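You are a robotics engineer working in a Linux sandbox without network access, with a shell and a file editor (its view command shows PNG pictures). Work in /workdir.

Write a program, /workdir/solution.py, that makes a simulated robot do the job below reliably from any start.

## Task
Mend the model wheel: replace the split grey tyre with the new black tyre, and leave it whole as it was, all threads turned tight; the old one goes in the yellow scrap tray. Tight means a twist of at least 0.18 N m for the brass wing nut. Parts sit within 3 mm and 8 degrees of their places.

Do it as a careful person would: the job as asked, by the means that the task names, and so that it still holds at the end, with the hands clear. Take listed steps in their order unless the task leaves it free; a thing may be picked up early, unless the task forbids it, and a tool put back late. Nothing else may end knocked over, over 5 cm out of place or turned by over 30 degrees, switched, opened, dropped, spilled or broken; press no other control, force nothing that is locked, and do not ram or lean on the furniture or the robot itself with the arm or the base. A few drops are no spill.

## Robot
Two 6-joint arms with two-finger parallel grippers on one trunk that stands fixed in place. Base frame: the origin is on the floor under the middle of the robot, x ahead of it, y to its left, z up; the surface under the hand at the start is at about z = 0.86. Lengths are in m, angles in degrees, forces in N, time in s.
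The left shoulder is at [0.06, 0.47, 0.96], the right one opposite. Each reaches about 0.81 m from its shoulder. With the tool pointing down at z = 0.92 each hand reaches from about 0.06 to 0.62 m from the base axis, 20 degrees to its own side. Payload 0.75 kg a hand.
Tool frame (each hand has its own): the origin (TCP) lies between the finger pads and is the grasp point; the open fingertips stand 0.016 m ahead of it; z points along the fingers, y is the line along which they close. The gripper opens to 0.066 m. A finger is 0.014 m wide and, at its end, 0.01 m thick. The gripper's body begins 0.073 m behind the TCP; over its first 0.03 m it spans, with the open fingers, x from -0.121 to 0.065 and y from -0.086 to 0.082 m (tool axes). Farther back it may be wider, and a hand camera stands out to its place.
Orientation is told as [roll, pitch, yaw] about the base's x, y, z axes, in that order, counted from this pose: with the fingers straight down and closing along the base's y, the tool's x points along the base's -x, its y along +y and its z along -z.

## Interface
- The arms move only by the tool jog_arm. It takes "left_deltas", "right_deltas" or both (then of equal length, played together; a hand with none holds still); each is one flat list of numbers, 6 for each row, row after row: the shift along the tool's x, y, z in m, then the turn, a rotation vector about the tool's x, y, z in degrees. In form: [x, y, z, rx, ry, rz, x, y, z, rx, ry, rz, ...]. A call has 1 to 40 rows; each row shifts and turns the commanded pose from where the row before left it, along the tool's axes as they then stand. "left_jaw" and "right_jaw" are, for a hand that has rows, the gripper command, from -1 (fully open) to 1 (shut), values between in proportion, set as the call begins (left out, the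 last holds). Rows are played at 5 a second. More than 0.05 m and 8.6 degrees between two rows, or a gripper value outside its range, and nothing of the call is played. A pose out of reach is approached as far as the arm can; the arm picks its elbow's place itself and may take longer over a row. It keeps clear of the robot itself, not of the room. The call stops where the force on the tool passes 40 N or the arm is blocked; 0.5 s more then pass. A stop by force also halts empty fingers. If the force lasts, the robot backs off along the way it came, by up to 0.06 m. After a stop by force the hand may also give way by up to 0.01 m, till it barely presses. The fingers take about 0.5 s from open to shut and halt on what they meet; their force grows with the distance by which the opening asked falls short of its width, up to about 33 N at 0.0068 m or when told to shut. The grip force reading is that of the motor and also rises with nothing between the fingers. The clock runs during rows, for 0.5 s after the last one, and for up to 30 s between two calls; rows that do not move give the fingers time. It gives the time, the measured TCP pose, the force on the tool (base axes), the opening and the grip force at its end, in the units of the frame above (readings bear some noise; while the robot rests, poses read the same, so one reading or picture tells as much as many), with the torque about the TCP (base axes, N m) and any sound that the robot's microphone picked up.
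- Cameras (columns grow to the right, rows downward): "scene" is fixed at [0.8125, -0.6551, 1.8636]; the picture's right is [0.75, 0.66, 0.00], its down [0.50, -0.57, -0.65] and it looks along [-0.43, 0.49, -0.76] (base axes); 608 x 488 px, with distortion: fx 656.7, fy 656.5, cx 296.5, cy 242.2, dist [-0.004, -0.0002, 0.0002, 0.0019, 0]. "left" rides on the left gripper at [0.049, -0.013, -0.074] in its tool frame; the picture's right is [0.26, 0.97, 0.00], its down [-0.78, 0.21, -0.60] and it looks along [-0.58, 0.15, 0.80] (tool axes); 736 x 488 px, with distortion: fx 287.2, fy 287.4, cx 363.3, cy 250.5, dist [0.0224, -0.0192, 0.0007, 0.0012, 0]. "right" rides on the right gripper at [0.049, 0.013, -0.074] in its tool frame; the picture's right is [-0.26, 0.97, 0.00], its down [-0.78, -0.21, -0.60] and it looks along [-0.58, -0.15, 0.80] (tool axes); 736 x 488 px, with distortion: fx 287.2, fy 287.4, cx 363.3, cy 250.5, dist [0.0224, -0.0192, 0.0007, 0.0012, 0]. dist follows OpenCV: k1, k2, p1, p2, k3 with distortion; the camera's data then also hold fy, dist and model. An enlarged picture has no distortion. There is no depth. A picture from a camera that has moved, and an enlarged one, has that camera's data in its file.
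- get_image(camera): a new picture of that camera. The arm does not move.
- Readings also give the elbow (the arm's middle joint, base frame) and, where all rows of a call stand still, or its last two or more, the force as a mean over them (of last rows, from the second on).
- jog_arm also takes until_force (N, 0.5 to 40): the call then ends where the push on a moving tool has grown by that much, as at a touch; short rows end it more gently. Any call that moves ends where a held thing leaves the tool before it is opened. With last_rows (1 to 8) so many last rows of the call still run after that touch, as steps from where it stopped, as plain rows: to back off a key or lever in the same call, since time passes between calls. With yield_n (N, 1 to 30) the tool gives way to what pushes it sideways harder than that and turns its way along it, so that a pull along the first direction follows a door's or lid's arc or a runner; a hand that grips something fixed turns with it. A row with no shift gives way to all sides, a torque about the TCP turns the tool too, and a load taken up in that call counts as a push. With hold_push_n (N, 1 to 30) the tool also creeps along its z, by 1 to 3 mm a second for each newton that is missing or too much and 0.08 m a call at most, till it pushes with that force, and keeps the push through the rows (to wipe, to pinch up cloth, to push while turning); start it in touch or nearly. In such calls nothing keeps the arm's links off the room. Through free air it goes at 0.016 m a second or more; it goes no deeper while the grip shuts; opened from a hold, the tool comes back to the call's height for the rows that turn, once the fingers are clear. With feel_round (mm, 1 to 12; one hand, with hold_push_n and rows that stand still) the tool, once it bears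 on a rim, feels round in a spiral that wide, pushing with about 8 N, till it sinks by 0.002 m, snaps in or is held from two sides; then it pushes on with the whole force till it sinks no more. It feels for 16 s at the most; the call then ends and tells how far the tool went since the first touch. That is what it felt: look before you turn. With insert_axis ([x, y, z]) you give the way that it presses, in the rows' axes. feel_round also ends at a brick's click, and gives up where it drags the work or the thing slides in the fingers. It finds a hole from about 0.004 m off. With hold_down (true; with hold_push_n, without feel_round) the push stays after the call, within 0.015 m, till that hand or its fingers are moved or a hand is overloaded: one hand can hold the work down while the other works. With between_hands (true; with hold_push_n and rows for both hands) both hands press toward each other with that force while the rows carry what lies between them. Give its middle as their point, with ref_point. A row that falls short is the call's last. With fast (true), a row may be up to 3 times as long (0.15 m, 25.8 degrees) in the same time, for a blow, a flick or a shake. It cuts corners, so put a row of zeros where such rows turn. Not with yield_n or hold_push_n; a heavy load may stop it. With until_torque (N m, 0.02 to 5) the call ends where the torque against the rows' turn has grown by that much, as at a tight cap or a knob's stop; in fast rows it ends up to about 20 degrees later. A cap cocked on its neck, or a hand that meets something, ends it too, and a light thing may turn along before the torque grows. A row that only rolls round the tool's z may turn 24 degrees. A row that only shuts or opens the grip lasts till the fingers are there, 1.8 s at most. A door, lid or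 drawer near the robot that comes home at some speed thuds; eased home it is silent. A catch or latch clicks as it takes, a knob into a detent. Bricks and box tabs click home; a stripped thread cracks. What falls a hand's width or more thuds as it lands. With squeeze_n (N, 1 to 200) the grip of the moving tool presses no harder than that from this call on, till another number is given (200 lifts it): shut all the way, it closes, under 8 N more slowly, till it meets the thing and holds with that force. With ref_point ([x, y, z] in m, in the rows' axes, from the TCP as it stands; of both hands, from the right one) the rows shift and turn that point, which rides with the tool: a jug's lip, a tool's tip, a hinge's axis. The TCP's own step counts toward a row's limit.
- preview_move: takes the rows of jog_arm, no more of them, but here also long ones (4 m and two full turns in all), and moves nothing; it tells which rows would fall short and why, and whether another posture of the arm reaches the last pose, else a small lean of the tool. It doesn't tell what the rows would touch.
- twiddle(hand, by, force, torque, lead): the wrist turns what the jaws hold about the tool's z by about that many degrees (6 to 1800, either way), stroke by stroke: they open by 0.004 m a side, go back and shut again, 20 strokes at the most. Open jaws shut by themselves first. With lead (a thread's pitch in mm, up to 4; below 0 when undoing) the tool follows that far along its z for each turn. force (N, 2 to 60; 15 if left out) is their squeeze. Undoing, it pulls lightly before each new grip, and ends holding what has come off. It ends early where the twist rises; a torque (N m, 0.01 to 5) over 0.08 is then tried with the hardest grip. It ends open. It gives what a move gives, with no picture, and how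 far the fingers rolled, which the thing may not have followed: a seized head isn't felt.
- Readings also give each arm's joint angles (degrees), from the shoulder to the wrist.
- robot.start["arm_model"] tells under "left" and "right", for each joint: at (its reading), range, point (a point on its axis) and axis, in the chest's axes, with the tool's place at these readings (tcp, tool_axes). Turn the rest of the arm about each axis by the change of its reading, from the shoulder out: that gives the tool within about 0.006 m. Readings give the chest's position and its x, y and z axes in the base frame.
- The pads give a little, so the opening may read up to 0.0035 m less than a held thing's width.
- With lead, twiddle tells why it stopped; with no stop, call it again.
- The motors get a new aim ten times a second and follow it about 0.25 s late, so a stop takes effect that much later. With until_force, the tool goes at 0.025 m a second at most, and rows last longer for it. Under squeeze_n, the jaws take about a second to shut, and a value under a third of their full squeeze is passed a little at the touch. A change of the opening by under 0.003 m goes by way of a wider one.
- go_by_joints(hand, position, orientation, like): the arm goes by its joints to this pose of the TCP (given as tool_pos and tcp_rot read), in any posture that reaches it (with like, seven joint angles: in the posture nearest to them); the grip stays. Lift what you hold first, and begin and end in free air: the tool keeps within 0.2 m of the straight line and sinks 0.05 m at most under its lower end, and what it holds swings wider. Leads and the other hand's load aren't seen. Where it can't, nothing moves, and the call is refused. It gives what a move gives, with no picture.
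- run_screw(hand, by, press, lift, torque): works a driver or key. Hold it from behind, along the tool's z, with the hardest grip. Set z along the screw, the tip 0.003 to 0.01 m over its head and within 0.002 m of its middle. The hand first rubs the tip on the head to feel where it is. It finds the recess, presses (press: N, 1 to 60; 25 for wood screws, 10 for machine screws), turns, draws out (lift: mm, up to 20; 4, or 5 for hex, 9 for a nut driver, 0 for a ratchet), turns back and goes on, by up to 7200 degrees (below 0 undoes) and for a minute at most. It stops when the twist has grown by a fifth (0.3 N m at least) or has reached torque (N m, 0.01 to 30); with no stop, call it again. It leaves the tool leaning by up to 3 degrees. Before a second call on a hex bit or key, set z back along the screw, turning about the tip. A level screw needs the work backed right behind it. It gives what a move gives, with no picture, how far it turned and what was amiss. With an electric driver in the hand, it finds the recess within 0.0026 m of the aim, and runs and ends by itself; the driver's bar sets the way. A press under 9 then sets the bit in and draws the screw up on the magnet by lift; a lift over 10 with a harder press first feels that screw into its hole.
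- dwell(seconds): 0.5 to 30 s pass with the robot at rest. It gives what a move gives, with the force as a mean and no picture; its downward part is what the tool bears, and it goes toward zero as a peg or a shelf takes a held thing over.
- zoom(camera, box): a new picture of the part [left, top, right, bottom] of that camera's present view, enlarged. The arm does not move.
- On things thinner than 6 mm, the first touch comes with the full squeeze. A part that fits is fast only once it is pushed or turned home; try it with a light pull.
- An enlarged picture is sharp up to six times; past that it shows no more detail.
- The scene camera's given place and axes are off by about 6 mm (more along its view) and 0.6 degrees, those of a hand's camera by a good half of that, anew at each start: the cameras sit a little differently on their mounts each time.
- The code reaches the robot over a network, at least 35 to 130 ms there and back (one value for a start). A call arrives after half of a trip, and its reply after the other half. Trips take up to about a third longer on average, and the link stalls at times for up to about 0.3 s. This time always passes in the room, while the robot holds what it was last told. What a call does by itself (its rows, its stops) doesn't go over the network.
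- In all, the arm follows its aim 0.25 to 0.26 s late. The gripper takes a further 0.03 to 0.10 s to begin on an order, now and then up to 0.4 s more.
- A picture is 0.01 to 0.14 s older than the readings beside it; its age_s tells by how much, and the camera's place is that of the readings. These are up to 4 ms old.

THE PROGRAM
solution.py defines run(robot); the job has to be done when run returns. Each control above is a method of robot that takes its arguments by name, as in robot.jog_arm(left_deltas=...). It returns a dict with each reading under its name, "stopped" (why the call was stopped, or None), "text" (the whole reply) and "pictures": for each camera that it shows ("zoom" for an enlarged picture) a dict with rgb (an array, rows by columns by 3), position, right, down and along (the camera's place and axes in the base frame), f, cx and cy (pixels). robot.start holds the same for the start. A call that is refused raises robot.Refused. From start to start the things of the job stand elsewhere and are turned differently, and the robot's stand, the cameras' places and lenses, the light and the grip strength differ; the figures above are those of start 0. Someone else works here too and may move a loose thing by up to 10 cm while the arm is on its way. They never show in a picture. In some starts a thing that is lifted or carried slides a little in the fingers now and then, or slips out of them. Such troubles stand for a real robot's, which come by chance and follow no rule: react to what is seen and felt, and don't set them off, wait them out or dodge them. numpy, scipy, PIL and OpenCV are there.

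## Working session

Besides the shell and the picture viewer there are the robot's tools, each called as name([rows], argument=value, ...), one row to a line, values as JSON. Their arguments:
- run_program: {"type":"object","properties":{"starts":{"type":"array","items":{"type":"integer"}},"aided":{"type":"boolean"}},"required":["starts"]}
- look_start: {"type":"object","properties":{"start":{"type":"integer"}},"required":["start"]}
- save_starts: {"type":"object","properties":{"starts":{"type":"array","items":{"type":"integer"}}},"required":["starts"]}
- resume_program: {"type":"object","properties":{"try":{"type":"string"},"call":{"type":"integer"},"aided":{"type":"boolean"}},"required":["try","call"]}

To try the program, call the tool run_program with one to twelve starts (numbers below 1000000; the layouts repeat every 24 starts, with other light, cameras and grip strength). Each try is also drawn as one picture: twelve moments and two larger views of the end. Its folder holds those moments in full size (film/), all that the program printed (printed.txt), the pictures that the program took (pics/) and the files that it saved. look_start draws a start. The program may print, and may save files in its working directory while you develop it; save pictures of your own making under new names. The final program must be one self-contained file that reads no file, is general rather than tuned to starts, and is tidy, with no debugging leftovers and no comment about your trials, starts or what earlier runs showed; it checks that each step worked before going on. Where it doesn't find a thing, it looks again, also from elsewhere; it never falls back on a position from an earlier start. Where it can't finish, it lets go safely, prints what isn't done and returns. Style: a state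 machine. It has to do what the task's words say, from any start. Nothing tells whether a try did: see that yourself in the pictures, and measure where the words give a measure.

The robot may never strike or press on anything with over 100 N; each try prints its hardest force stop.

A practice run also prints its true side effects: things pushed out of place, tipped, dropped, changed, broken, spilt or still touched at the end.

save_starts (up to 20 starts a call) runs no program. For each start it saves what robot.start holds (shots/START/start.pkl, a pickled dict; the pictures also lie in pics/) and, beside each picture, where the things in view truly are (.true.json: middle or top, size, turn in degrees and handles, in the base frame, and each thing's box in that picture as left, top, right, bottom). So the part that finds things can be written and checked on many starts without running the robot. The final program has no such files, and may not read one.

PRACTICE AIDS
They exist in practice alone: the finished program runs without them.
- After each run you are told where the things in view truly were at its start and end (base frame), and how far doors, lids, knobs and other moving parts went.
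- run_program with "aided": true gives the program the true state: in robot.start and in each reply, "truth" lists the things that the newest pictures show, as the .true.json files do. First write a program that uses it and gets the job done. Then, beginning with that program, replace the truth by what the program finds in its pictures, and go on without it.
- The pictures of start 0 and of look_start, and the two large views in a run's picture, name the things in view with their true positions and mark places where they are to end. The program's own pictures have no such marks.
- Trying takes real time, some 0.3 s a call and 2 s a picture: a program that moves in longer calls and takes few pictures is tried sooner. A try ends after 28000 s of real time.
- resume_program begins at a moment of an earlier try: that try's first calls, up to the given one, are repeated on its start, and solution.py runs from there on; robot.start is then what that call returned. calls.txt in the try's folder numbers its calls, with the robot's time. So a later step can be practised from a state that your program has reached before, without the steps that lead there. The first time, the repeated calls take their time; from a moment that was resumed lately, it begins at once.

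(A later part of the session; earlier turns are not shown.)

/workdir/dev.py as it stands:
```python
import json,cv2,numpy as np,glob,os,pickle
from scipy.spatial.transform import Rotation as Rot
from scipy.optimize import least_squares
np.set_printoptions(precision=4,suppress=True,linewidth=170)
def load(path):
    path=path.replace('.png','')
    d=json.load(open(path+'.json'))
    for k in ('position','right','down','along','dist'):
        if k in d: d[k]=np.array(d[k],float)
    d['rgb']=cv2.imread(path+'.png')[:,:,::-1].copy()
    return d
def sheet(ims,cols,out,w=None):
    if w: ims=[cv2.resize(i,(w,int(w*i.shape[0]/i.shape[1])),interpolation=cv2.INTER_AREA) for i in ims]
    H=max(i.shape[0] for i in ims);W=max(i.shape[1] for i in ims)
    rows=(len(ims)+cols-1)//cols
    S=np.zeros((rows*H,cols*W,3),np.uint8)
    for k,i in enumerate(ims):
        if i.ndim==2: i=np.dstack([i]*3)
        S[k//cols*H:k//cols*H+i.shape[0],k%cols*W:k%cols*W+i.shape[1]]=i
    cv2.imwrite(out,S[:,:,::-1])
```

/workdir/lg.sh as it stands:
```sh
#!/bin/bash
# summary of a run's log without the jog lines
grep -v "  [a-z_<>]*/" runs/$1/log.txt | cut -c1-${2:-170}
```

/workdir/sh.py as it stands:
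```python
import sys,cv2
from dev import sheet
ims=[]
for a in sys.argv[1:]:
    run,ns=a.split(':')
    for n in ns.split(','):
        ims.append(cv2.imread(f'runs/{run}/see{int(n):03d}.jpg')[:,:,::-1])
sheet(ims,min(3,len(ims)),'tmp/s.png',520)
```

```bash
cd /workdir && awk -F'[# ]' '$2>=612 && $2<=720' runs/034_start26/log.txt | cut -c1-200
```

```text
#612 SEE56 in_hand brass wing nut [  1.2  -1.8 961.1] tilt 7.3 yaw -91 m=0.67 
#612 held wing nut [ 1.1  0.1 17.7] [-1.9 -0.7] 0.3225
#613   put_on/approach/move l foot=[  1.2  -2.1 947.5] lean=[-5.9 -0.1] roll=140 aim=[-0.7 -0.9 -5.8] gap=12.7 F=[1.3 0.7 1.9] Tz=0.0  
#614   put_on/creep/nudge l foot=[ -0.2  -0.5 945. ] lean=[-5.1 -0. ] roll=140 aim=[-0.4 -0.6 -3.6] gap=12.7 F=[-8.3 -0.6 -1.3] Tz=-0.02  
#615   put_on/creep/nudge l foot=[ -0.3  -0.5 944.5] lean=[-5.  -0.1] roll=140 aim=[-0.4 -0.1 -5. ] gap=12.7 F=[-3.6  0.2  0.3] Tz=-0.02  
#616   put_on/creep/nudge l foot=[ -0.8   0.1 939.6] lean=[-4.4  0. ] roll=140 aim=[ 0.1  0.2 -2.4] gap=12.7 F=[-8.7 -0.7 -1.3] Tz=0.0  
#617   put_on/creep/nudge l foot=[ -0.6   0.3 938.3] lean=[-4.2  0. ] roll=140 aim=[ 0.6  0.3 -3.1] gap=12.7 F=[-6.  -0.4 -0.9] Tz=0.01  
#618   put_on/creep/nudge l foot=[  0.2  -0.4 936.3] lean=[-4.3  0.1] roll=140 aim=[-0.1  0.1 -3.1] gap=12.7 F=[-4.7 -0.7  0.8] Tz=0.04  
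#619   put_on/creep/nudge l foot=[  0.1  -0.2 934.1] lean=[-4.1  0.1] roll=140 aim=[-0.2  0.1 -3. ] gap=12.7 F=[-1.4  0.2  0.7] Tz=0.02  
#620   put_on/creep/nudge l foot=[  0.3  -0.6 933.8] lean=[-4.2  0.1] roll=140 aim=[-0.6  0.2 -4.6] gap=12.7 F=[-2.2  0.2  1. ] Tz=0.03  
#621   put_on/creep/nudge l foot=[ -0.7  -1.  931.9] lean=[-4.   0.2] roll=140 aim=[-0.8  1.1 -4.8] gap=12.8 F=[-8.3 -0.2  1. ] Tz=0.01  
#622   put_on/creep/nudge l foot=[ -0.7  -0.8 931.9] lean=[-3.9  0.1] roll=140 aim=[-0.9  1.8 -6.8] gap=12.8 F=[-7.5 -0.2  2.7] Tz=-0.04  
#623   put_on/creep/nudge l foot=[ -0.7  -0.8 931.9] lean=[-3.9  0.1] roll=140 aim=[-1.   2.5 -8.8] gap=12.8 F=[-7.  -0.7  5.2] Tz=0.01  
#624   put_on/creep/nudge l foot=[ -0.6  -1.  931.9] lean=[-3.9  0.1] roll=140 aim=[ -1.2   3.3 -10.8] gap=12.8 F=[-9.5 -0.3  6.9] Tz=-0.01  
#624 came to 0.9319
#625   _run_code/start_nut/roll_to l foot=[  0.4  -0.9 930.1] lean=[-4.4 -2.4] roll=-140 aim=[-1.9  3.9 -9.1] gap=12.7 F=[-8.5 -1.   3.5] Tz=0.04  
#626   _run_code/start_nut/nudge l foot=[  0.3  -0.8 929.8] lean=[-4.3 -2.3] roll=-140 aim=[-1.7  3.8 -0.9] gap=12.7 F=[ 2.2 -1.6  4.3] Tz=0.05  
#627   start_nut/release_nut/open_to l p=[  0.7   2.2 944.7] lean=[-2.4 -1.7] roll=-140 aim=[-1.3  0.6  1.8] gap=39.9 F=[5.9 0.2 1.3] Tz=0.0  
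#628   see_nut/close_up/look l p=[  0.7   2.3 944.7] lean=[-2.4 -1.7] roll=-140 aim=[-1.2  0.6  1.8] gap=39.9 F=[6.6 0.4 1.4] Tz=-0.02  
#629 SEE57 see_nut brass wing nut [ -0.7  -0.3 930.6] tilt 1.1 yaw 168 m=0.72 
#629 == drive_nut call 629 t=642 real=713
#630   drive_nut/grip_nut/roll_to l p=[  0.5   3.  943. ] lean=[-2.1 -1.7] roll=38 aim=[-0.5  0.3  3.5] gap=39.9 F=[7.3 0.2 0.7] Tz=-0.01  
#631   grip_nut/creep/nudge l p=[  0.9   2.5 943.5] lean=[-2.2 -1.8] roll=38 aim=[ 0.2 -1.3  3. ] gap=39.9 F=[-7.3 -0.6 -2.2] Tz=0.04  
#632   grip_nut/creep/nudge l p=[  0.8   2.7 943.8] lean=[-2.2 -1.8] roll=39 aim=[ 1.4 -3.   2.7] gap=39.9 F=[-5.3  0.1 -1.6] Tz=0.0  
#633   grip_nut/creep/nudge l p=[  1.6  -0.1 945. ] lean=[-3.  -1.6] roll=38 aim=[-0.2 -3.5  1.8] gap=39.9 F=[2.8 0.1 1. ] Tz=0.01  
#634   grip_nut/creep/nudge l p=[  1.5  -1.  944.8] lean=[-3.2 -1.8] roll=39 aim=[-0.7 -2.9 -1.9] gap=39.9 F=[ 2.3 -0.6  1.3] Tz=-0.01  
#635   grip_nut/centre/nudge l p=[  0.4  -0.5 944.7] lean=[-2.9 -1.8] roll=39 aim=[-0.9 -2.7 -1.9] gap=39.9 F=[-4.4  0.4 -0.2] Tz=0.01  
#636   grip_nut/shut/open_to l p=[  0.4  -0.4 944.6] lean=[-2.9 -1.8] roll=39 aim=[-0.8 -2.8 -1.8] gap=12.8 F=[1.3 0.5 2.9] Tz=0.0  
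#637   _run_code/drive_nut/roll_to l foot=[ -1.4  -1.7 931.1] lean=[-4.  -4.7] roll=-109 aim=[ 0.8  0.8 -2.2] gap=12.9 F=[-1.5 -0.3  2.1] Tz=0.06  
#638   drive_nut/release_nut/open_to l p=[ -2.2  -1.8 944.4] lean=[-2.8 -1.8] roll=-110 aim=[-0.1  0.1 -1.6] gap=39.9 F=[-0.1  0.2  0.4] Tz=0.04  
#639   see_nut/close_up/look l p=[ -2.2  -1.7 944.3] lean=[-2.7 -1.9] roll=-110 aim=[-0.1 -0.  -1.5] gap=39.9 F=[ 1.  -0.5  1.2] Tz=-0.02  
#640 SEE58 see_nut brass wing nut [ -0.6  -0.4 930.5] tilt 1.4 yaw 21 m=0.57 
#641   drive_nut/grip_nut/roll_to l p=[ -1.1  -1.8 944.4] lean=[-2.9 -1.7] roll=71 aim=[-0.9 -0.7 -1.6] gap=39.9 F=[ 3.6 -0.2  1.8] Tz=0.04  
#642   grip_nut/centre/nudge l p=[ -2.   -1.  944.4] lean=[-2.5 -1.7] roll=72 aim=[-0.2  0.9 -1.7] gap=39.9 F=[-9.1  0.  -2. ] Tz=-0.02  
#643   grip_nut/centre/nudge l p=[ -2.   -0.9 944.3] lean=[-2.5 -1.7] roll=72 aim=[ 0.2  2.4 -1.7] gap=39.9 F=[-4.4  0.5 -1.3] Tz=-0.01  
#644   grip_nut/centre/nudge l p=[  0.1  -0.4 944.5] lean=[-2.7 -1.8] roll=72 aim=[-0.4  2.  -1.8] gap=39.9 F=[0.5 0.1 2.2] Tz=-0.03  
#645   grip_nut/shut/open_to l p=[  0.3  -0.1 944.4] lean=[-2.6 -1.7] roll=72 aim=[-0.3  1.6 -1.7] gap=13.1 F=[-3.3 -0.3  0.6] Tz=0.0  
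#646   _run_code/drive_nut/roll_to l foot=[  0.5  -1.2 929.7] lean=[-5.2 -3.2] roll=-109 aim=[ 0.3  3.1 -0.8] gap=13.2 F=[ 0.  -1.8  3.6] Tz=0.06  
#647   drive_nut/release_nut/open_to l p=[  0.2   0.5 943.7] lean=[-2.5 -1.7] roll=-110 aim=[ 0.3  1.3 -1. ] gap=39.9 F=[-5.9 -0.2 -0.4] Tz=0.02  
#648   see_nut/close_up/look l p=[  0.3   0.5 943.8] lean=[-2.5 -1.8] roll=-110 aim=[ 0.2  1.2 -1.1] gap=39.9 F=[-5.9 -0.7 -0.7] Tz=-0.02  
#649 SEE59 see_nut brass wing nut [ -0.4  -0.3 930.5] tilt 1.6 yaw 20 m=0.58 
#650   drive_nut/grip_nut/roll_to l p=[  2.7   1.4 944.7] lean=[-2.6 -1.8] roll=70 aim=[-0.7 -1.1 -2. ] gap=39.9 F=[-9.4  0.7 -1.8] Tz=0.03  
#651   grip_nut/centre/nudge l p=[  2.6   1.7 944.4] lean=[-2.6 -1.8] roll=71 aim=[-0.9 -3.3 -1.7] gap=39.9 F=[-1.7 -0.2 -0.1] Tz=-0.03  
#652   grip_nut/centre/nudge l p=[  0.7   0.8 943.9] lean=[-2.6 -1.8] roll=71 aim=[-0.3 -3.5 -1.2] gap=39.9 F=[4.5 1.1 1.8] Tz=0.0  
#653   grip_nut/centre/nudge l p=[  0.3   1.2 943.3] lean=[-2.4 -1.7] roll=71 aim=[ 0.2 -4.2 -0.6] gap=39.7 F=[7.8 0.6 4.7] Tz=0.01  
#654   grip_nut/centre/nudge l p=[  0.4   0.9 943.4] lean=[-2.4 -1.7] roll=71 aim=[ 0.5 -4.8 -0.7] gap=39.7 F=[-1.   0.5  2.4] Tz=0.01  
#655   grip_nut/centre/nudge l p=[  0.7   0.  943.3] lean=[-2.7 -1.7] roll=71 aim=[-0.1 -5.1 -0.5] gap=40.3 F=[ 4.8 -0.   6.2] Tz=-0.03  
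#656   grip_nut/shut/open_to l p=[  0.9   1.  944.6] lean=[-2.6 -1.8] roll=70 aim=[ 0.5 -5.8 -1.9] gap=12.0 F=[-4.4  0.8  0.1] Tz=0.01  
#657   _run_code/drive_nut/roll_to l foot=[ -1.   -1.3 929.6] lean=[-5.1 -3.6] roll=-110 aim=[ 1.1 -0.9 -0.8] gap=12.0 F=[-0.1  0.3  4.9] Tz=0.09  
#658   drive_nut/release_nut/open_to l p=[ -2.4  -2.  944.2] lean=[-2.7 -1.9] roll=-110 aim=[ 0.4 -1.5 -1.4] gap=40.2 F=[-8.1  0.3 -1.4] Tz=-0.01  
#659   see_nut/close_up/look l p=[ -2.4  -2.  944.3] lean=[-2.7 -1.9] roll=-110 aim=[ 0.4 -1.5 -1.5] gap=40.2 F=[-7.8  0.8 -0.9] Tz=0.05  
#660 SEE60 see_nut brass wing nut [ -0.8  -0.5 929.3] tilt 2.1 yaw 41 m=0.48 
#661   drive_nut/grip_nut/roll_to l p=[ -1.3  -2.  944.8] lean=[-2.8 -1.8] roll=92 aim=[-0.3 -2.3 -2. ] gap=40.2 F=[-10.    0.5  -1.4] Tz=0.03  
#662   grip_nut/centre/nudge l p=[ -1.4  -1.9 944.7] lean=[-2.7 -1.8] roll=92 aim=[-0.6 -0.7 -1.9] gap=40.2 F=[ 0.2 -0.8  0.4] Tz=0.02  
#663   grip_nut/centre/nudge l p=[ -1.5  -1.7 944.4] lean=[-2.7 -1.8] roll=92 aim=[-0.8  0.8 -1.6] gap=40.2 F=[4.4 0.  2.3] Tz=-0.01  
#664   grip_nut/centre/nudge l p=[ -1.   -1.  943.4] lean=[-2.6 -1.8] roll=92 aim=[-0.6  1.6 -0.7] gap=40.3 F=[ 4.4 -0.3  4.6] Tz=0.02  
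#665   grip_nut/centre/nudge l p=[ -1.   -1.  943.4] lean=[-2.6 -1.7] roll=92 aim=[-0.6  2.6 -0.7] gap=40.3 F=[ 3.7 -0.4  3.2] Tz=0.0  
#666   grip_nut/centre/nudge l p=[ -0.9  -1.  943.5] lean=[-2.6 -1.6] roll=92 aim=[-0.7  3.6 -0.8] gap=40.2 F=[ 2.2 -0.8  2.5] Tz=0.0  
#667   grip_nut/centre/nudge l p=[ -0.8  -0.8 943.5] lean=[-2.6 -1.6] roll=92 aim=[-0.6  4.3 -0.8] gap=40.3 F=[ 3.3 -0.4  2.8] Tz=0.01  
#668   grip_nut/centre/nudge l p=[ -0.5  -0.5 943.5] lean=[-2.6 -1.6] roll=92 aim=[-0.6  4.7 -0.8] gap=40.2 F=[ 4.  -1.1  3.4] Tz=0.01  
#669   grip_nut/shut/open_to l p=[ -0.7   0.1 943.6] lean=[-2.6 -1.6] roll=92 aim=[ 0.   4.5 -0.9] gap=13.4 F=[ 6.8 -1.4  5.8] Tz=0.0  
#670   _run_code/drive_nut/roll_to l foot=[ -0.9  -0.9 928.9] lean=[-5.4 -2.1] roll=-109 aim=[ 0.   5.5 -0.6] gap=12.8 F=[-4.6 -1.1 -0.9] Tz=0.03  
#671   drive_nut/release_nut/open_to l p=[ -0.2  -0.1 943.2] lean=[-2.6 -1.6] roll=-110 aim=[-0.5  4.2 -0.5] gap=39.8 F=[-0.6  0.4  1.1] Tz=-0.03  
#672   see_nut/close_up/look l p=[ -0.2  -0.1 943.2] lean=[-2.6 -1.7] roll=-110 aim=[-0.5  4.2 -0.5] gap=39.8 F=[-1.2 -1.1  1.1] Tz=0.03  
#673 SEE61 see_nut brass wing nut [ -0.5   0.8 929.3] tilt 1.4 yaw 29 m=0.61 
#674   drive_nut/grip_nut/roll_to l p=[  1.9   2.4 943.9] lean=[-2.5 -1.8] roll=80 aim=[ 0.1  1.1 -1.2] gap=39.5 F=[-4.3  0.  -1. ] Tz=-0.02  
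#675   grip_nut/creep/nudge l p=[  2.    2.4 943.9] lean=[-2.5 -1.8] roll=80 aim=[ 0.5 -1.1 -1.2] gap=39.5 F=[-6.4  0.1 -2. ] Tz=0.01  
#676   grip_nut/creep/nudge l p=[  1.6   1.1 945.1] lean=[-2.8 -1.9] roll=80 aim=[ 0.1 -2.1 -2.3] gap=39.5 F=[-5.4  0.5 -0.4] Tz=0.03  
#677   grip_nut/creep/nudge l p=[  1.9   0.7 943.5] lean=[-3. -2.] roll=80 aim=[-0.4 -2.1 -4.6] gap=40.1 F=[5.5 0.4 9.7] Tz=0.0  
#678   grip_nut/centre/nudge l p=[  1.6   0.9 943.5] lean=[-2.7 -1.9] roll=80 aim=[-0.6 -3.3 -4.7] gap=40.0 F=[-3.   0.6  2.8] Tz=0.0  
#679   grip_nut/centre/nudge l p=[  1.6   0.9 943.5] lean=[-2.7 -1.9] roll=80 aim=[-0.6 -4.6 -4.7] gap=40.0 F=[-3.9  0.1  3.1] Tz=0.0  
#680   grip_nut/centre/nudge l p=[  1.4   1.  943.6] lean=[-2.8 -1.9] roll=80 aim=[-0.4 -5.7 -4.8] gap=39.9 F=[-8.6  0.4  0.3] Tz=-0.03  
#681   grip_nut/centre/nudge l p=[  1.3   0.6 943.4] lean=[-2.8 -2. ] roll=80 aim=[-0.6 -6.7 -4.6] gap=39.9 F=[-3.1  1.3  3. ] Tz=-0.02  
#682   grip_nut/centre/nudge l p=[  1.2   0.4 943.5] lean=[-2.7 -2. ] roll=80 aim=[-0.7 -7.4 -4.7] gap=39.9 F=[-9.3  1.4  0.4] Tz=-0.05  
#683   grip_nut/centre/nudge l p=[  1.1   0.4 943.5] lean=[-2.7 -2. ] roll=80 aim=[-0.9 -8.2 -4.7] gap=40.0 F=[-5.9  0.8  1.7] Tz=-0.05  
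#684   grip_nut/centre/nudge l p=[  1.    0.3 943.4] lean=[-2.5 -2.1] roll=80 aim=[-1.  -8.9 -4.7] gap=39.9 F=[-9.9  0.4  1.5] Tz=0.0  
#685   grip_nut/centre/nudge l p=[  0.8   0.3 943.3] lean=[-2.5 -2.1] roll=80 aim=[-0.8 -9.4 -4.6] gap=40.0 F=[-3.3  1.4  3. ] Tz=-0.01  
#686   grip_nut/shut/open_to l p=[  0.4   0.2 943.7] lean=[-2.7 -2.1] roll=80 aim=[-0.7 -9.  -4.9] gap=30.6 F=[5.6 1.8 8.8] Tz=-0.03  
#686 MISHAP the wing nut is not well in the hand
#687   _run_code/recover/open_to l p=[ -1.2  -1.4 943.3] lean=[-2.7 -1.9] roll=80 aim=[-0.8 -6.8 -4.5] gap=40.8 F=[3.5 1.9 6. ] Tz=0.01  
#688   recover/rise/move l p=[ -5.5  -3.8 969.9] lean=[-4.5 -1.8] roll=80 aim=[ 0.3 -2.1 15. ] gap=40.6 F=[ 2.4 -0.4 -2.5] Tz=-0.02  
#689   recover/rise/move l p=[ -5.9  -3.4 992.1] lean=[-6.7 -1.7] roll=80 aim=[ 0.2 -2.  12.5] gap=40.6 F=[ 1.6  0.1 -2. ] Tz=-0.03  
#690   _run_code/recover/open_to l p=[ -5.7  -3.6 993.1] lean=[-6.9 -1.8] roll=80 aim=[-0.1 -2.  11.6] gap=65.4 F=[ 5.  -0.3 -0.3] Tz=0.0  
#690 == drive_nut call 690 t=723 real=817
#691   leads/travel/move l p=[-14.6  13.8 999.2] lean=[-2.  -0.1] roll=0 aim=[-0.4  0.7 10.3] gap=65.4 F=[-0.6 -0.8 -2.7] Tz=0.03  
#692   leads/travel/move l p=[-13.7  15.2 999.8] lean=[-1.9 -0. ] roll=0 aim=[-0.1  1.7 10.5] gap=65.4 F=[-1.2 -0.3 -2.6] Tz=0.01  
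#693   locate/close_up/look l p=[ -13.5   15.2 1000.2] lean=[-1.9 -0. ] roll=0 aim=[-0.2  1.6 10.1] gap=65.4 F=[ 0.   0.2 -2.5] Tz=0.02  
#694 SEE62 locate brass wing nut [  0.1  -1.4 927.1] tilt 1.2 yaw 98 m=0.66 
#695   grip_nut/travel/move l p=[  1.6   0.8 997.4] lean=[-7.9  0.3] roll=149 aim=[-0.4  0.1  3.8] gap=65.4 F=[ 6.5 -0.   2.2] Tz=0.03  
#696   grip_nut/travel/move l p=[  1.9   2.6 983.3] lean=[-5.8 -0.2] roll=149 aim=[ 0.7 -2.9 -3.5] gap=65.4 F=[-8.8 -0.4 -2.6] Tz=0.0  
#697   drive_nut/grip_nut/open_to l p=[  1.7   2.9 982.4] lean=[-5.5 -0.1] roll=149 aim=[ 1.  -2.9 -2.7] gap=39.6 F=[-6.3  0.8 -1.6] Tz=0.0  
#698   grip_nut/approach/move l p=[ -1.2  -1.2 967.5] lean=[-4.2 -0.1] roll=149 aim=[ 1.  -1.4 -4. ] gap=39.6 F=[-7.  0.  0.] Tz=-0.02  
#699   grip_nut/creep/nudge l p=[ -1.1  -1.1 966.8] lean=[-4.1 -0.2] roll=149 aim=[ 1.  -0.3 -3.3] gap=39.6 F=[-7.7  0.3 -2.2] Tz=0.03  
#700   grip_nut/creep/nudge l p=[ -1.   -1.2 966.5] lean=[-4.1 -0.2] roll=149 aim=[ 0.9  0.7 -3.1] gap=39.6 F=[-3.4  0.3 -0.4] Tz=0.0  
#701   grip_nut/creep/nudge l p=[ -0.7  -1.3 966.4] lean=[-4.1 -0.2] roll=149 aim=[ 0.4  1.6 -3. ] gap=39.6 F=[-9.  -0.3 -1.8] Tz=0.03  
#702   grip_nut/creep/nudge l p=[  0.3  -1.2 965.5] lean=[-4.2 -0. ] roll=149 aim=[-0.6  1.7 -4.1] gap=39.6 F=[-7.9 -0.9 -1.2] Tz=0.03  
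#703   grip_nut/creep/nudge l p=[  0.2  -0.2 963.5] lean=[-3.7  0. ] roll=149 aim=[-0.5  1.5 -2.2] gap=39.6 F=[ 0.5 -0.8  1.7] Tz=0.0  
#704   grip_nut/creep/nudge l p=[  0.2  -0.2 963.1] lean=[-3.6 -0. ] roll=149 aim=[-0.5  1.5 -3.8] gap=39.6 F=[-4.3 -0.2 -0.6] Tz=-0.05  
#705   grip_nut/creep/nudge l p=[  0.   -0.5 960.8] lean=[-3.4 -0. ] roll=149 aim=[-0.7  1.9 -3.6] gap=39.6 F=[-8.3 -0.6 -0.7] Tz=0.02  
#706   grip_nut/creep/nudge l p=[  0.2  -0.3 958.3] lean=[-3.2 -0.1] roll=149 aim=[-0.9  1.6 -3.2] gap=39.6 F=[-7.9 -0.2 -1.4] Tz=-0.01  
#707   grip_nut/creep/nudge l p=[ -0.1   0.2 957.4] lean=[-3. -0.] roll=149 aim=[-0.6  1.5 -4.3] gap=39.6 F=[-1.4 -0.1  0.7] Tz=0.0  
#708   grip_nut/creep/nudge l p=[ -0.1   0.6 953.5] lean=[-2.5  0. ] roll=149 aim=[-0.3  1.3 -2.5] gap=39.6 F=[-7.3 -0.5 -1.2] Tz=0.03  
#709   grip_nut/creep/nudge l p=[  0.1   0.7 952.5] lean=[-2.4  0.1] roll=149 aim=[ 0.1  0.9 -3.6] gap=39.6 F=[-7.1 -0.1 -1.3] Tz=0.03  
#710   grip_nut/creep/nudge l p=[  0.4   0.4 952.4] lean=[-2.5  0.1] roll=149 aim=[ 0.   0.5 -5.4] gap=39.6 F=[-1.9  0.9  1.3] Tz=-0.02  
#711   grip_nut/creep/nudge l p=[  0.5   0.6 949.3] lean=[-2.1  0. ] roll=149 aim=[ 0.1 -0.1 -4.4] gap=39.6 F=[-6.3 -0.6 -0.4] Tz=0.03  
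#712   grip_nut/creep/nudge l p=[  0.5   0.3 945.7] lean=[-1.8  0. ] roll=149 aim=[-0.1 -0.4 -2.9] gap=39.6 F=[-9.7 -0.5 -2.4] Tz=-0.01  
#713   grip_nut/creep/nudge l p=[  0.1   0.8 945.3] lean=[-1.7  0.1] roll=149 aim=[ 0.5 -0.5  1.5] gap=39.6 F=[ 3.7 -0.5  0.7] Tz=0.0  
#714   grip_nut/centre/nudge l p=[  0.6   0.7 942.9] lean=[-1.7  0.1] roll=149 aim=[ 0.5 -1.2  3.8] gap=39.6 F=[3.8 0.1 1.2] Tz=-0.01  
#715   grip_nut/centre/nudge l p=[  0.6   0.6 943.1] lean=[-1.8  0. ] roll=149 aim=[ 0.4 -1.8  3.7] gap=39.6 F=[-0.6  0.5  0.4] Tz=-0.04  
#716   grip_nut/centre/nudge l p=[  0.6   0.6 943.2] lean=[-1.8  0. ] roll=149 aim=[ 0.4 -2.4  3.6] gap=39.6 F=[-0.7 -0.4 -0.3] Tz=-0.02  
#717   grip_nut/centre/nudge l p=[  0.3   0.4 943.2] lean=[-1.8  0.1] roll=149 aim=[ 0.5 -2.6  3.6] gap=39.6 F=[2.4 0.9 0.5] Tz=0.03  
#718   grip_nut/shut/open_to l p=[  0.1   0.2 943. ] lean=[-1.8  0. ] roll=149 aim=[ 0.4 -2.3  3.7] gap=12.9 F=[5.1 0.9 1.4] Tz=0.02  
#719   _run_code/drive_nut/roll_to l foot=[ -0.1  -0.  927.3] lean=[-1.7  3.1] roll=-110 aim=[ 1.6 -1.4  3.4] gap=12.9 F=[2.1 0.5 0.2] Tz=-0.02  
#720   drive_nut/release_nut/open_to l p=[ -1.2   0.2 943.5] lean=[-1.5  0.1] roll=-110 aim=[ 1.2 -1.4  3.2] gap=39.6 F=[-5.7  0.1 -2. ] Tz=0.0  
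```

```bash
cd /workdir && ./lg.sh 034_start24 150 | grep -v "SEE.*see_nut" | sed -n '121,200p'; ./lg.sh 034_start33 150 | grep -B6 -A25 MISHAP
```

```text
#731 SEE78 locate brass wing nut [-41.4 -93.9 857.2] tilt 89.3 yaw -177 m=0.61 
#734 grasp wing nut right  roll 59.0 lean [ 8.6 13.2] cost 81.0
#739 SEE79 spot brass wing nut [-41.2 -96.3 856.7] tilt 86.3 yaw -173 m=0.44 
#739 grasp wing nut right  roll 63.2 lean [ 7.7 13.8] cost 80.8
#774 MISHAP the wing nut is not well in the hand
#777 == start_nut call 777 t=904 real=1004
#781 SEE80 locate brass wing nut [-15.5   3.4 932.7] tilt 92.2 yaw 47 m=0.06 
#785 SEE81 locate brass wing nut [ 14.9 266.5 859.1] tilt 87.5 yaw 87 m=0.08 
#787 SEE82 locate brass wing nut [-25.5 -99.3 853.9] tilt 87.9 yaw 145 m=0.37 
#789 SEE83 locate brass wing nut [ 43.5 147.3 868. ] tilt 85.6 yaw -125 m=0.28 
#791 SEE84 locate brass wing nut [-61.4 122.6 861.4] tilt 69.6 yaw 108 m=0.19 
#795 SEE85 locate brass wing nut [-33.2 -96.7 856.8] tilt 92.2 yaw 137 m=0.62 
#798 grasp wing nut right  roll 12.9 lean [19.1  4.2] cost 79.4
#803 SEE86 spot brass wing nut [-31.6 -99.  855.2] tilt 87.4 yaw 145 m=0.50 
#803 grasp wing nut right  roll 21.8 lean [21.8  8.3] cost 72.4
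#839 MISHAP the wing nut is not well in the hand
#842 == start_nut call 842 t=985 real=1106
#846 SEE87 locate brass wing nut [-16.    3.8 933. ] tilt 95.1 yaw 47 m=0.06 
#850 SEE88 locate brass wing nut [ -21.  -100.   855.3] tilt 86.8 yaw 85 m=0.37 
#852 SEE89 locate brass wing nut [-61.3 132.6 862.8] tilt 90.2 yaw 106 m=0.31 
#854 SEE90 locate brass wing nut [ 41.2 143.2 866.2] tilt 89.1 yaw -131 m=0.23 
#856 SEE91 locate brass wing nut [ 43.1 146.9 863.8] tilt 85.1 yaw -128 m=0.26 
#860 SEE92 locate brass wing nut [-28.3 -97.6 857.7] tilt 90.6 yaw 78 m=0.57 
#863 grasp wing nut right  roll 133.7 lean [ 26.4 -25.7] cost 65.4
#868 SEE93 spot brass wing nut [ -29.9 -100.2  854.8] tilt 90.2 yaw 83 m=0.62 
#868 grasp wing nut right  roll 137.9 lean [ 28.2 -23.7] cost 66.6
#882 MISHAP the wing nut is not well in the hand
#886 == start_nut call 886 t=1053 real=1185
#890 SEE94 locate brass wing nut [ -5.6 -13.1 932.3] tilt 90.8 yaw -164 m=0.06 
#894 SEE95 locate brass wing nut [-34.5 -95.4 854.9] tilt 3.4 yaw 111 m=0.68 
#897 grasp wing nut right  roll 76.3 lean [-0.9 -3.9] cost 5.7
#902 SEE96 spot brass wing nut [-41.  -95.1 858.5] tilt 2.1 yaw 111 m=0.67 
#902 grasp wing nut right  roll 75.7 lean [-0. -0.] cost 7.3
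#920 SEE97 in_hand brass wing nut [-43.1 -96.3 877.3] tilt 1.7 yaw 111 m=0.74 
#920 held wing nut [ 0.5 -0.3 17.3] [-1.6  0.6] 179.7
#925 SEE98 in_hand brass wing nut [  2.7   2.  960.8] tilt 3.1 yaw -177 m=0.73 
#925 held wing nut [ 0.6 -0.1 17.3] [-1.8 -0.9] 179.5
#940 came to 0.9313
#945 == drive_nut call 945 t=1124 real=1287
#1012 heights [930.9 930.3 929.9 929.2 928.7 928.3 927.9 927.4 926.6 926.1 925.4 924.3]
#1012 == tighten_nut call 1012 t=1259 real=1456
#1039 twists 0. -0.01 0.1 0.1 0.04 0.03 -0.01 0.01 0.05 0.11 0.15 0.15 0.15 0.17 0.19 0.25 0.21 0.25 0.22 0.22 0.26 0.29 0.3 0.37
#1042 == inspect call 1042 t=1306 real=1523
#1048 SEE112 spot brass wing nut [  0.1  -0.3 925.3] tilt 1.2 yaw 144 m=0.64 
#1050 SEE113 spot red bead ring [  0.5  -0.4 918.3] tilt 1.6 yaw 0 m=0.66 
#1053 tray [  0. 181. 860.] 10.0 0.658 None
#1054 SEE114 locate grey tyre [  0.3 180.7 864.7] tilt 0.7 yaw -0 m=0.56 
#154 SEE21 see_nut brass wing nut [  0.3  -0.  930.6] tilt 1.3 yaw 54 m=0.72 
#164 SEE22 see_nut brass wing nut [  0.1  -0.1 931.1] tilt 1.3 yaw 55 m=0.71 
#173 SEE23 see_nut brass wing nut [ -0.1  -0.2 931.6] tilt 1.3 yaw 55 m=0.70 
#180 SEE24 see_nut brass wing nut [  0.1  -0.8 932.3] tilt 2.0 yaw 56 m=0.72 
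#191 SEE25 see_nut brass wing nut [  0.4  -0.2 932.3] tilt 1.5 yaw 55 m=0.66 
#197 SEE26 see_nut brass wing nut [  0.1  -0.4 932.2] tilt 1.2 yaw 57 m=0.72 
#203 MISHAP stopped in row 9 (left hand): the held thing left the tool; the commanded pose is now the measured one
#207 == undo_nut call 207 t=271 real=337
#211 SEE27 locate brass wing nut [  1.6  -1.2 928.9] tilt 1.1 yaw 165 m=0.72 
#236 SEE28 see_nut brass wing nut [  0.7  -0.6 932. ] tilt 4.0 yaw 60 m=0.63 
#246 SEE29 see_nut brass wing nut [  0.   -0.1 932. ] tilt 1.4 yaw 53 m=0.71 
#252 SEE30 see_nut brass wing nut [  0.2  -0.3 931.9] tilt 1.3 yaw 56 m=0.70 
#258 SEE31 see_nut brass wing nut [  0.6  -0.4 932.4] tilt 1.6 yaw 56 m=0.72 
#264 SEE32 see_nut brass wing nut [  0.   -0.7 932.2] tilt 1.3 yaw 57 m=0.72 
#270 SEE33 see_nut brass wing nut [  0.1  -0.4 932.2] tilt 1.3 yaw 56 m=0.73 
#270 heights [928.9 932.  932.  931.9 932.4 932.2 932.2]
#284 SEE34 undo_nut red bead ring [ -0.1   0.6 918.2] tilt 0.7 yaw -0 m=0.35 
#289 spot [-0.088  0.058  0.05 ] 0.044 0.1129
#293 SEE35 in_hand brass wing nut [-85.4  57.8 905.7] tilt 5.4 yaw 168 m=0.75 
#293 held wing nut [-1.3  0.  16.4] [-0.9  0.3] 0.137
#305 let go wing nut tilt 0.955
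#307 SEE36 spot brass wing nut [-88.6  57.2 859. ] tilt 1.9 yaw 167 m=0.67 
#307 == remove_nut call 307 t=404 real=474
#307 == remove_ring call 307 t=404 real=474
#310 grasp bead ring left  roll 8.0 lean [-0. -0.] cost 3.7
#316 SEE37 spot red bead ring [ -0.4   0.3 918.5] tilt 0.3 yaw 0 m=0.69 
#316 grasp bead ring left  roll 8.1 lean [-0. -0.] cost 3.6
#352 spot [0.116 0.168 0.05 ] 0.0567 0.0494
#356 SEE38 in_hand red bead ring [117.7 164.8 898.4] tilt 4.6 yaw 14 m=0.82 
#356 held bead ring [-0.6 -0.1 16.3] [0.241 0.443] 135.1
#374 let go bead ring tilt 0.416
#376 SEE39 spot red bead ring [114.2 167.6 861.1] tilt 0.5 yaw 13 m=0.84 
```

```bash
cd /workdir && python3 sh.py 034_start24:38,55,56,57,59,60,66,67,71,72,74,78
```

```text
(no output)
```

View /workdir/tmp/s.png

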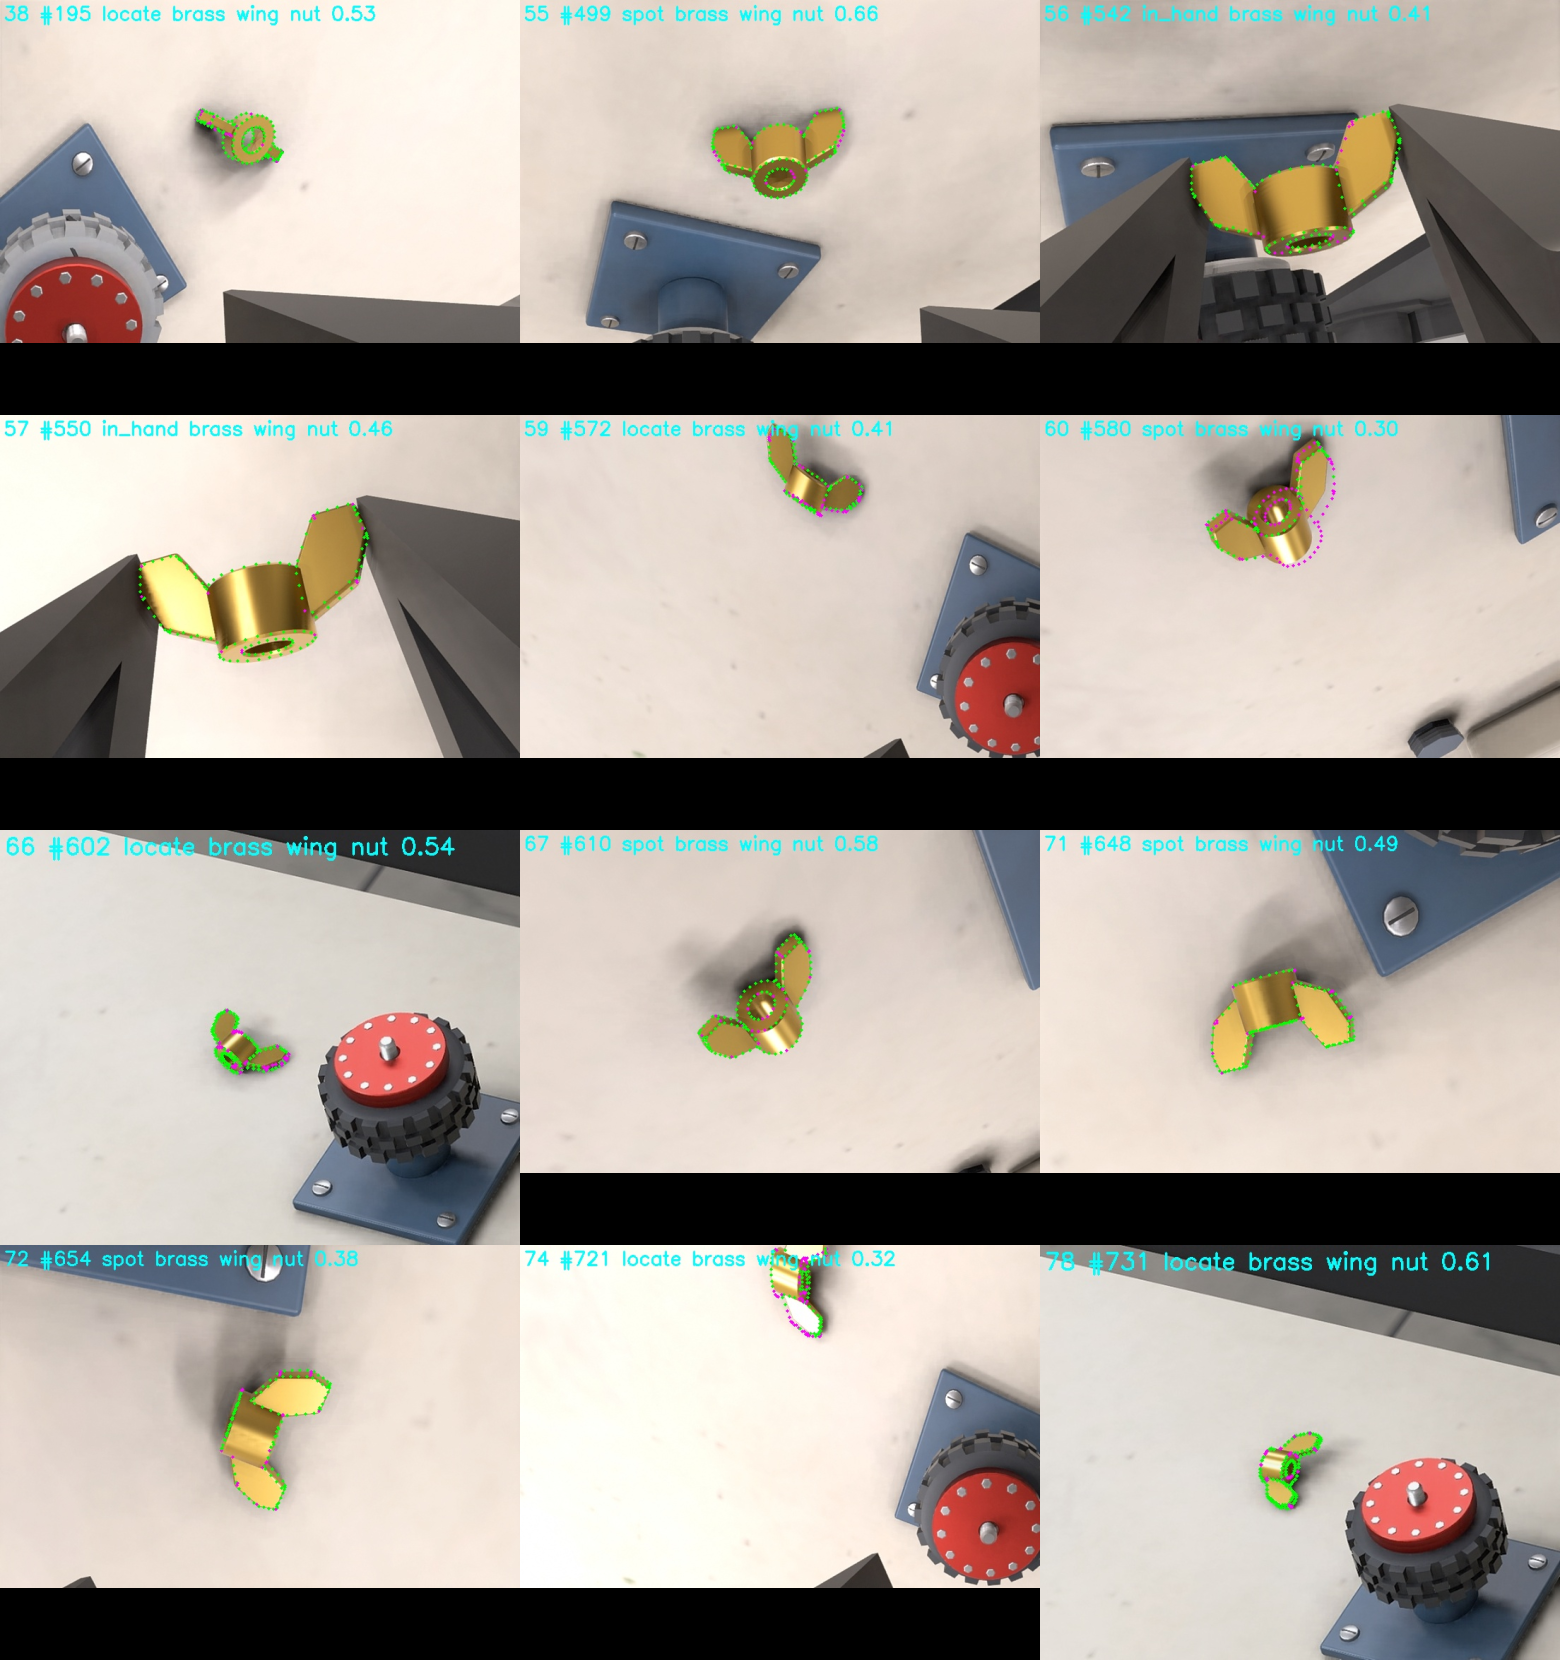

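```bash
cd /workdir && awk -F'[# ]' '($2>=620 && $2<=627)||($2>=760 && $2<=774)||($2>=826 && $2<=839)||($2>=876 && $2<=882)' runs/034_start24/log.txt | cut -c1-170; awk -F'[# ]' '($2>=197 && $2<=204)' runs/034_start33/log.txt | cut -c1-170; cat runs/034_start24/printed.txt | tail -3; ls runs/034_start24 | grep -v "^see\|^state"
```

```text
#620   take/creep/nudge r p=[-41.6 -99.3 885.3] lean=[-25.7  23.8] roll=-44 aim=[ 2.3  3.3 -1.7] gap=52.4 F=[-4.  -1.1  1. ] Tz=-0.05  
#621   take/creep/nudge r p=[-40.7 -97.7 885.1] lean=[-25.6  23.8] roll=-44 aim=[ 2.5  3.1 -1.5] gap=52.4 F=[-3.  -1.7  0.5] Tz=0.01  
#622   take/creep/nudge r p=[-39.4 -96.7 883.2] lean=[-25.3  24.1] roll=-44 aim=[ 1.6  3.1 -2.1] gap=52.4 F=[-3.8 -1.6  0.3] Tz=0.1  
#623   take/creep/nudge r p=[-39.2 -96.8 881.7] lean=[-25.2  24.2] roll=-44 aim=[ 1.   3.3 -3.1] gap=52.4 F=[-2.6 -0.2  1.7] Tz=-0.06  
#624   take/creep/nudge r p=[-39.4 -96.8 879.5] lean=[-25.1  24.2] roll=-44 aim=[ 0.7  3.2 -3.4] gap=52.4 F=[-2.6 -0.   1.3] Tz=0.0  
#625   take/creep/nudge r p=[-39.8 -97.  876.4] lean=[-24.8  24.2] roll=-44 aim=[ 0.7  3.1 -2.8] gap=52.4 F=[-3.   0.3  2.2] Tz=-0.11  
#626   take/creep/nudge r p=[-39.9 -96.9 876.4] lean=[-24.7  24.3] roll=-44 aim=[0.7 3.  1.2] gap=52.5 F=[-0.5 -0.4 -0.7] Tz=0.12  
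#627   take/shut/open_to r p=[-39.7 -96.6 876.9] lean=[-24.8  24.3] roll=-44 aim=[0.4 2.8 0.7] gap=0.1 F=[ 1.1  0.2 -0.3] Tz=-0.03  
#627 MISHAP the wing nut is not well in the hand
#760   take/creep/nudge r p=[-42.1 -89.2 904.9] lean=[ 2.1 14.6] roll=61 aim=[-0.3 -0.  -3.1] gap=52.2 F=[-2.4 -0.9  0.8] Tz=0.01  
#761   take/creep/nudge r p=[-42.  -89.1 903.3] lean=[ 2.2 14.7] roll=61 aim=[-0.5 -0.  -4. ] gap=52.2 F=[-0.5  0.1  1.4] Tz=-0.03  
#762   take/creep/nudge r p=[-42.2 -89.1 900.3] lean=[ 2.5 14.7] roll=61 aim=[-0.4 -0.1 -3.5] gap=52.2 F=[-2.7 -0.4  1.7] Tz=0.03  
#763   take/creep/nudge r p=[-42.3 -89.3 898.1] lean=[ 2.9 14.7] roll=61 aim=[-0.2  0.  -3.8] gap=52.2 F=[-0.9  0.1  1.1] Tz=-0.02  
#764   take/creep/nudge r p=[-42.  -89.1 894.6] lean=[ 3.1 14.7] roll=61 aim=[-0.6  0.  -2.8] gap=52.2 F=[-3.3 -0.6  0.1] Tz=0.05  
#765   take/creep/nudge r p=[-42.3 -90.3 892.6] lean=[ 3.6 14.8] roll=61 aim=[ 0.4  0.8 -3.3] gap=52.2 F=[-3.  -0.8  0.7] Tz=0.0  
#766   take/creep/nudge r p=[-42.2 -89.8 890.6] lean=[ 3.7 14.8] roll=61 aim=[ 0.7  1.1 -3.8] gap=52.2 F=[-2.1  0.2  1.3] Tz=-0.02  
#767   take/creep/nudge r p=[-41.6 -89.  887. ] lean=[ 3.8 14.7] roll=61 aim=[ 0.2  1.2 -2.7] gap=52.2 F=[-2.8  0.1  0.9] Tz=-0.05  
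#768   take/creep/nudge r p=[-41.2 -88.1 885.4] lean=[ 3.6 14.6] roll=61 aim=[-0.7  0.7 -3.6] gap=52.2 F=[-1.8  0.7  0.8] Tz=-0.05  
#769   take/creep/nudge r p=[-41.7 -88.9 882. ] lean=[ 4.3 14.7] roll=61 aim=[-0.6  1.1 -2.7] gap=52.2 F=[-4.1 -0.9  0.9] Tz=0.05  
#770   take/creep/nudge r p=[-41.6 -89.4 880.4] lean=[ 4.4 14.8] roll=61 aim=[-0.4  1.6 -3.6] gap=52.2 F=[-3.5 -0.3  1. ] Tz=-0.08  
#771   take/creep/nudge r p=[-41.3 -89.  878.8] lean=[ 4.4 14.9] roll=61 aim=[-0.9  1.8 -4.5] gap=52.2 F=[-4.  -0.3  2.3] Tz=-0.01  
#772   take/creep/nudge r p=[-41.3 -89.  878.5] lean=[ 4.7 14.9] roll=61 aim=[-1.3  1.8 -6.7] gap=52.2 F=[-4.4 -1.   8.2] Tz=0.01  
#773   take/creep/nudge r p=[-41.5 -88.9 878.7] lean=[ 4.8 15. ] roll=61 aim=[-1.2  1.6 -0.4] gap=52.0 F=[ 1.5 -0.5  0.1] Tz=0.03  
#774   take/shut/open_to r p=[-42.3 -88.  879.9] lean=[ 4.6 14.9] roll=61 aim=[-1.1  0.4 -1.6] gap=9.2 F=[ 1.6  0.5 -0.4] Tz=-0.02  
#774 MISHAP the wing nut is not well in the hand
#826   take/creep/nudge r p=[-26.2 -91.4 901. ] lean=[17.2  8.9] roll=21 aim=[-2.1  0.8 -3.4] gap=51.7 F=[-2.9 -0.2  0.3] Tz=0.02  
#827   take/creep/nudge r p=[-26.5 -91.8 899.1] lean=[17.6  8.9] roll=21 aim=[-2.1  1.  -4. ] gap=51.7 F=[-2.8 -0.   1.5] Tz=-0.01  
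#828   take/creep/nudge r p=[-27.3 -92.  895.3] lean=[18.  9.] roll=21 aim=[-1.4  0.7 -2.7] gap=51.7 F=[-3.9  0.2  0.4] Tz=0.02  
#829   take/creep/nudge r p=[-27.3 -92.5 894. ] lean=[18.3  9. ] roll=21 aim=[-0.7  1.1 -3.9] gap=51.7 F=[-3.2 -0.7  1.3] Tz=0.01  
#830   take/creep/nudge r p=[-26.7 -91.7 892.6] lean=[18.2  8.9] roll=21 aim=[-1.   0.8 -5. ] gap=51.7 F=[-1.8 -0.3  1.8] Tz=-0.03  
#831   take/creep/nudge r p=[-26.2 -91.3 888.5] lean=[18.2  9. ] roll=21 aim=[-1.7  0.8 -3.4] gap=51.7 F=[-2.9  0.2  0.5] Tz=0.02  
#832   take/creep/nudge r p=[-26.8 -91.6 887. ] lean=[18.5  9. ] roll=21 aim=[-1.6  0.8 -4.4] gap=51.7 F=[-0.9  0.6  1.4] Tz=0.02  
#833   take/creep/nudge r p=[-27.1 -91.8 883.9] lean=[18.9  9. ] roll=21 aim=[-1.3  0.8 -3.8] gap=51.7 F=[-1.4 -0.4 -0.6] Tz=0.0  
#834   take/creep/nudge r p=[-27.2 -92.1 882. ] lean=[19.1  9. ] roll=21 aim=[-1.1  1.  -4.4] gap=51.7 F=[-1.6  0.3  1.8] Tz=0.0  
#835   take/creep/nudge r p=[-26.9 -91.7 878.7] lean=[19.2  9. ] roll=21 aim=[-1.2  0.8 -3.6] gap=51.7 F=[-1.7 -1.   1.1] Tz=-0.03  
#836   take/creep/nudge r p=[-26.7 -91.7 878. ] lean=[19.3  9.1] roll=21 aim=[-1.4  1.  -5.4] gap=52.0 F=[-4.6 -0.5  6. ] Tz=-0.04  
#837   take/creep/nudge r p=[-26.6 -91.6 877.9] lean=[19.3  9.1] roll=21 aim=[-1.5  1.  -7.8] gap=52.0 F=[-1.8 -0.5 10.7] Tz=-0.02  
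#838   take/creep/nudge r p=[-27.4 -92.1 878.5] lean=[19.5  8.9] roll=21 aim=[-0.6  0.9  0.6] gap=52.1 F=[-0.2 -0.2 -0.5] Tz=0.02  
#839   take/shut/open_to r p=[-27.5 -91.7 878.7] lean=[19.6  8.8] roll=21 aim=[-0.7  0.5  0.4] gap=12.6 F=[-3.1 -0.5 -0.3] Tz=0.05  
#839 MISHAP the wing nut is not well in the hand
#876   take/creep/nudge r p=[ -19.2 -101.1  886.5] lean=[ 26.  -23.8] roll=140 aim=[-2.2  0.1 -5.7] gap=51.9 F=[-1.   0.3  1.1] Tz=0.0  
#877   take/creep/nudge r p=[ -19.3 -101.4  884.2] lean=[ 26.2 -23.8] roll=140 aim=[-2.  -0.1 -5.9] gap=51.9 F=[-2.   0.9  2.5] Tz=0.03  
#878   take/creep/nudge r p=[ -19.7 -101.4  880. ] lean=[ 26.6 -23.9] roll=140 aim=[-1.7 -0.3 -4.2] gap=51.9 F=[-4.5  1.6 -0.5] Tz=-0.06  
#879   take/creep/nudge r p=[ -20.2 -102.1  878. ] lean=[ 26.9 -23.8] roll=140 aim=[-0.9 -0.3 -4.7] gap=51.9 F=[-3.4  1.1  2. ] Tz=0.0  
#880   take/creep/nudge r p=[ -18.5 -101.6  876.4] lean=[ 26.5 -23.9] roll=140 aim=[-1.7  0.2 -5.6] gap=51.9 F=[-0.7  0.1  1.8] Tz=0.07  
#881   take/creep/nudge r p=[ -18.5 -101.6  876.3] lean=[ 26.5 -23.9] roll=140 aim=[-1.7  0.2 -1.5] gap=51.9 F=[-0.1 -0.2  0. ] Tz=0.0  
#882   take/shut/open_to r p=[ -17.7 -102.   880.8] lean=[ 26.1 -23.7] roll=140 aim=[-2.1  0.9 -6. ] gap=0.0 F=[-0.5 -0.5  2.3] Tz=0.04  
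#882 MISHAP the wing nut is not well in the hand
#197 SEE26 see_nut brass wing nut [  0.1  -0.4 932.2] tilt 1.2 yaw 57 m=0.72 
#198   undo_nut/grip_nut/roll_to l p=[  0.4   1.  948.7] lean=[-0.3 -0.1] roll=-70 aim=[0.3 0.1 3.7] gap=40.2 F=[-6.2 -0.3 -1.3] Tz=0.0  
#199   grip_nut/centre/nudge l p=[  0.7   0.8 949.3] lean=[-0.4 -0.1] roll=-70 aim=[ 0.4 -0.6  3.1] gap=40.2 F=[-7.3  1.5 -2.9] Tz=-0.01  
#200   grip_nut/centre/nudge l p=[  0.7   0.7 949.5] lean=[-0.4 -0.1] roll=-70 aim=[ 0.3 -1.3  2.9] gap=40.2 F=[-1.9  1.  -0.7] Tz=-0.02  
#201   grip_nut/centre/nudge l p=[ -0.6  -0.3 949.7] lean=[-0.4 -0.1] roll=-70 aim=[ 0.2 -0.3  2.7] gap=40.2 F=[ 2.  -0.2 -0.1] Tz=0.02  
#202   grip_nut/shut/open_to l p=[ -0.4  -0.9 949.2] lean=[-0.6 -0.1] roll=-70 aim=[-0.4 -0.1  3.2] gap=12.9 F=[ 7.2 -0.2  3.6] Tz=-0.02  
#203   _run_code/undo_nut/roll_to l foot=[ 13.    4.  934.2] lean=[-2.2  0. ] roll=71 aim=[0. 0. 0.] gap=0.0 F=[-1.4  0.3 -2.1] Tz=0.03 stopped in row 9 (left hand): the 
#203 MISHAP stopped in row 9 (left hand): the held thing left the tool; the commanded pose is now the measured one
#204   _run_code/recover/open_to l p=[ 12.5   4.5 949.6] lean=[-1.4 -0.3] roll=70 aim=[0.2 1.1 1.5] gap=40.0 F=[ 8.  -0.8  2.4] Tz=0.02  
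Mishap: the wing nut is not well in the hand
Mishap: the wing nut is not well in the hand
Done: the new tyre is on, the wing nut is tight and the old tyre is in the tray.
calls.txt
film
film.png
log.txt
pics
printed.txt
solution.py
```

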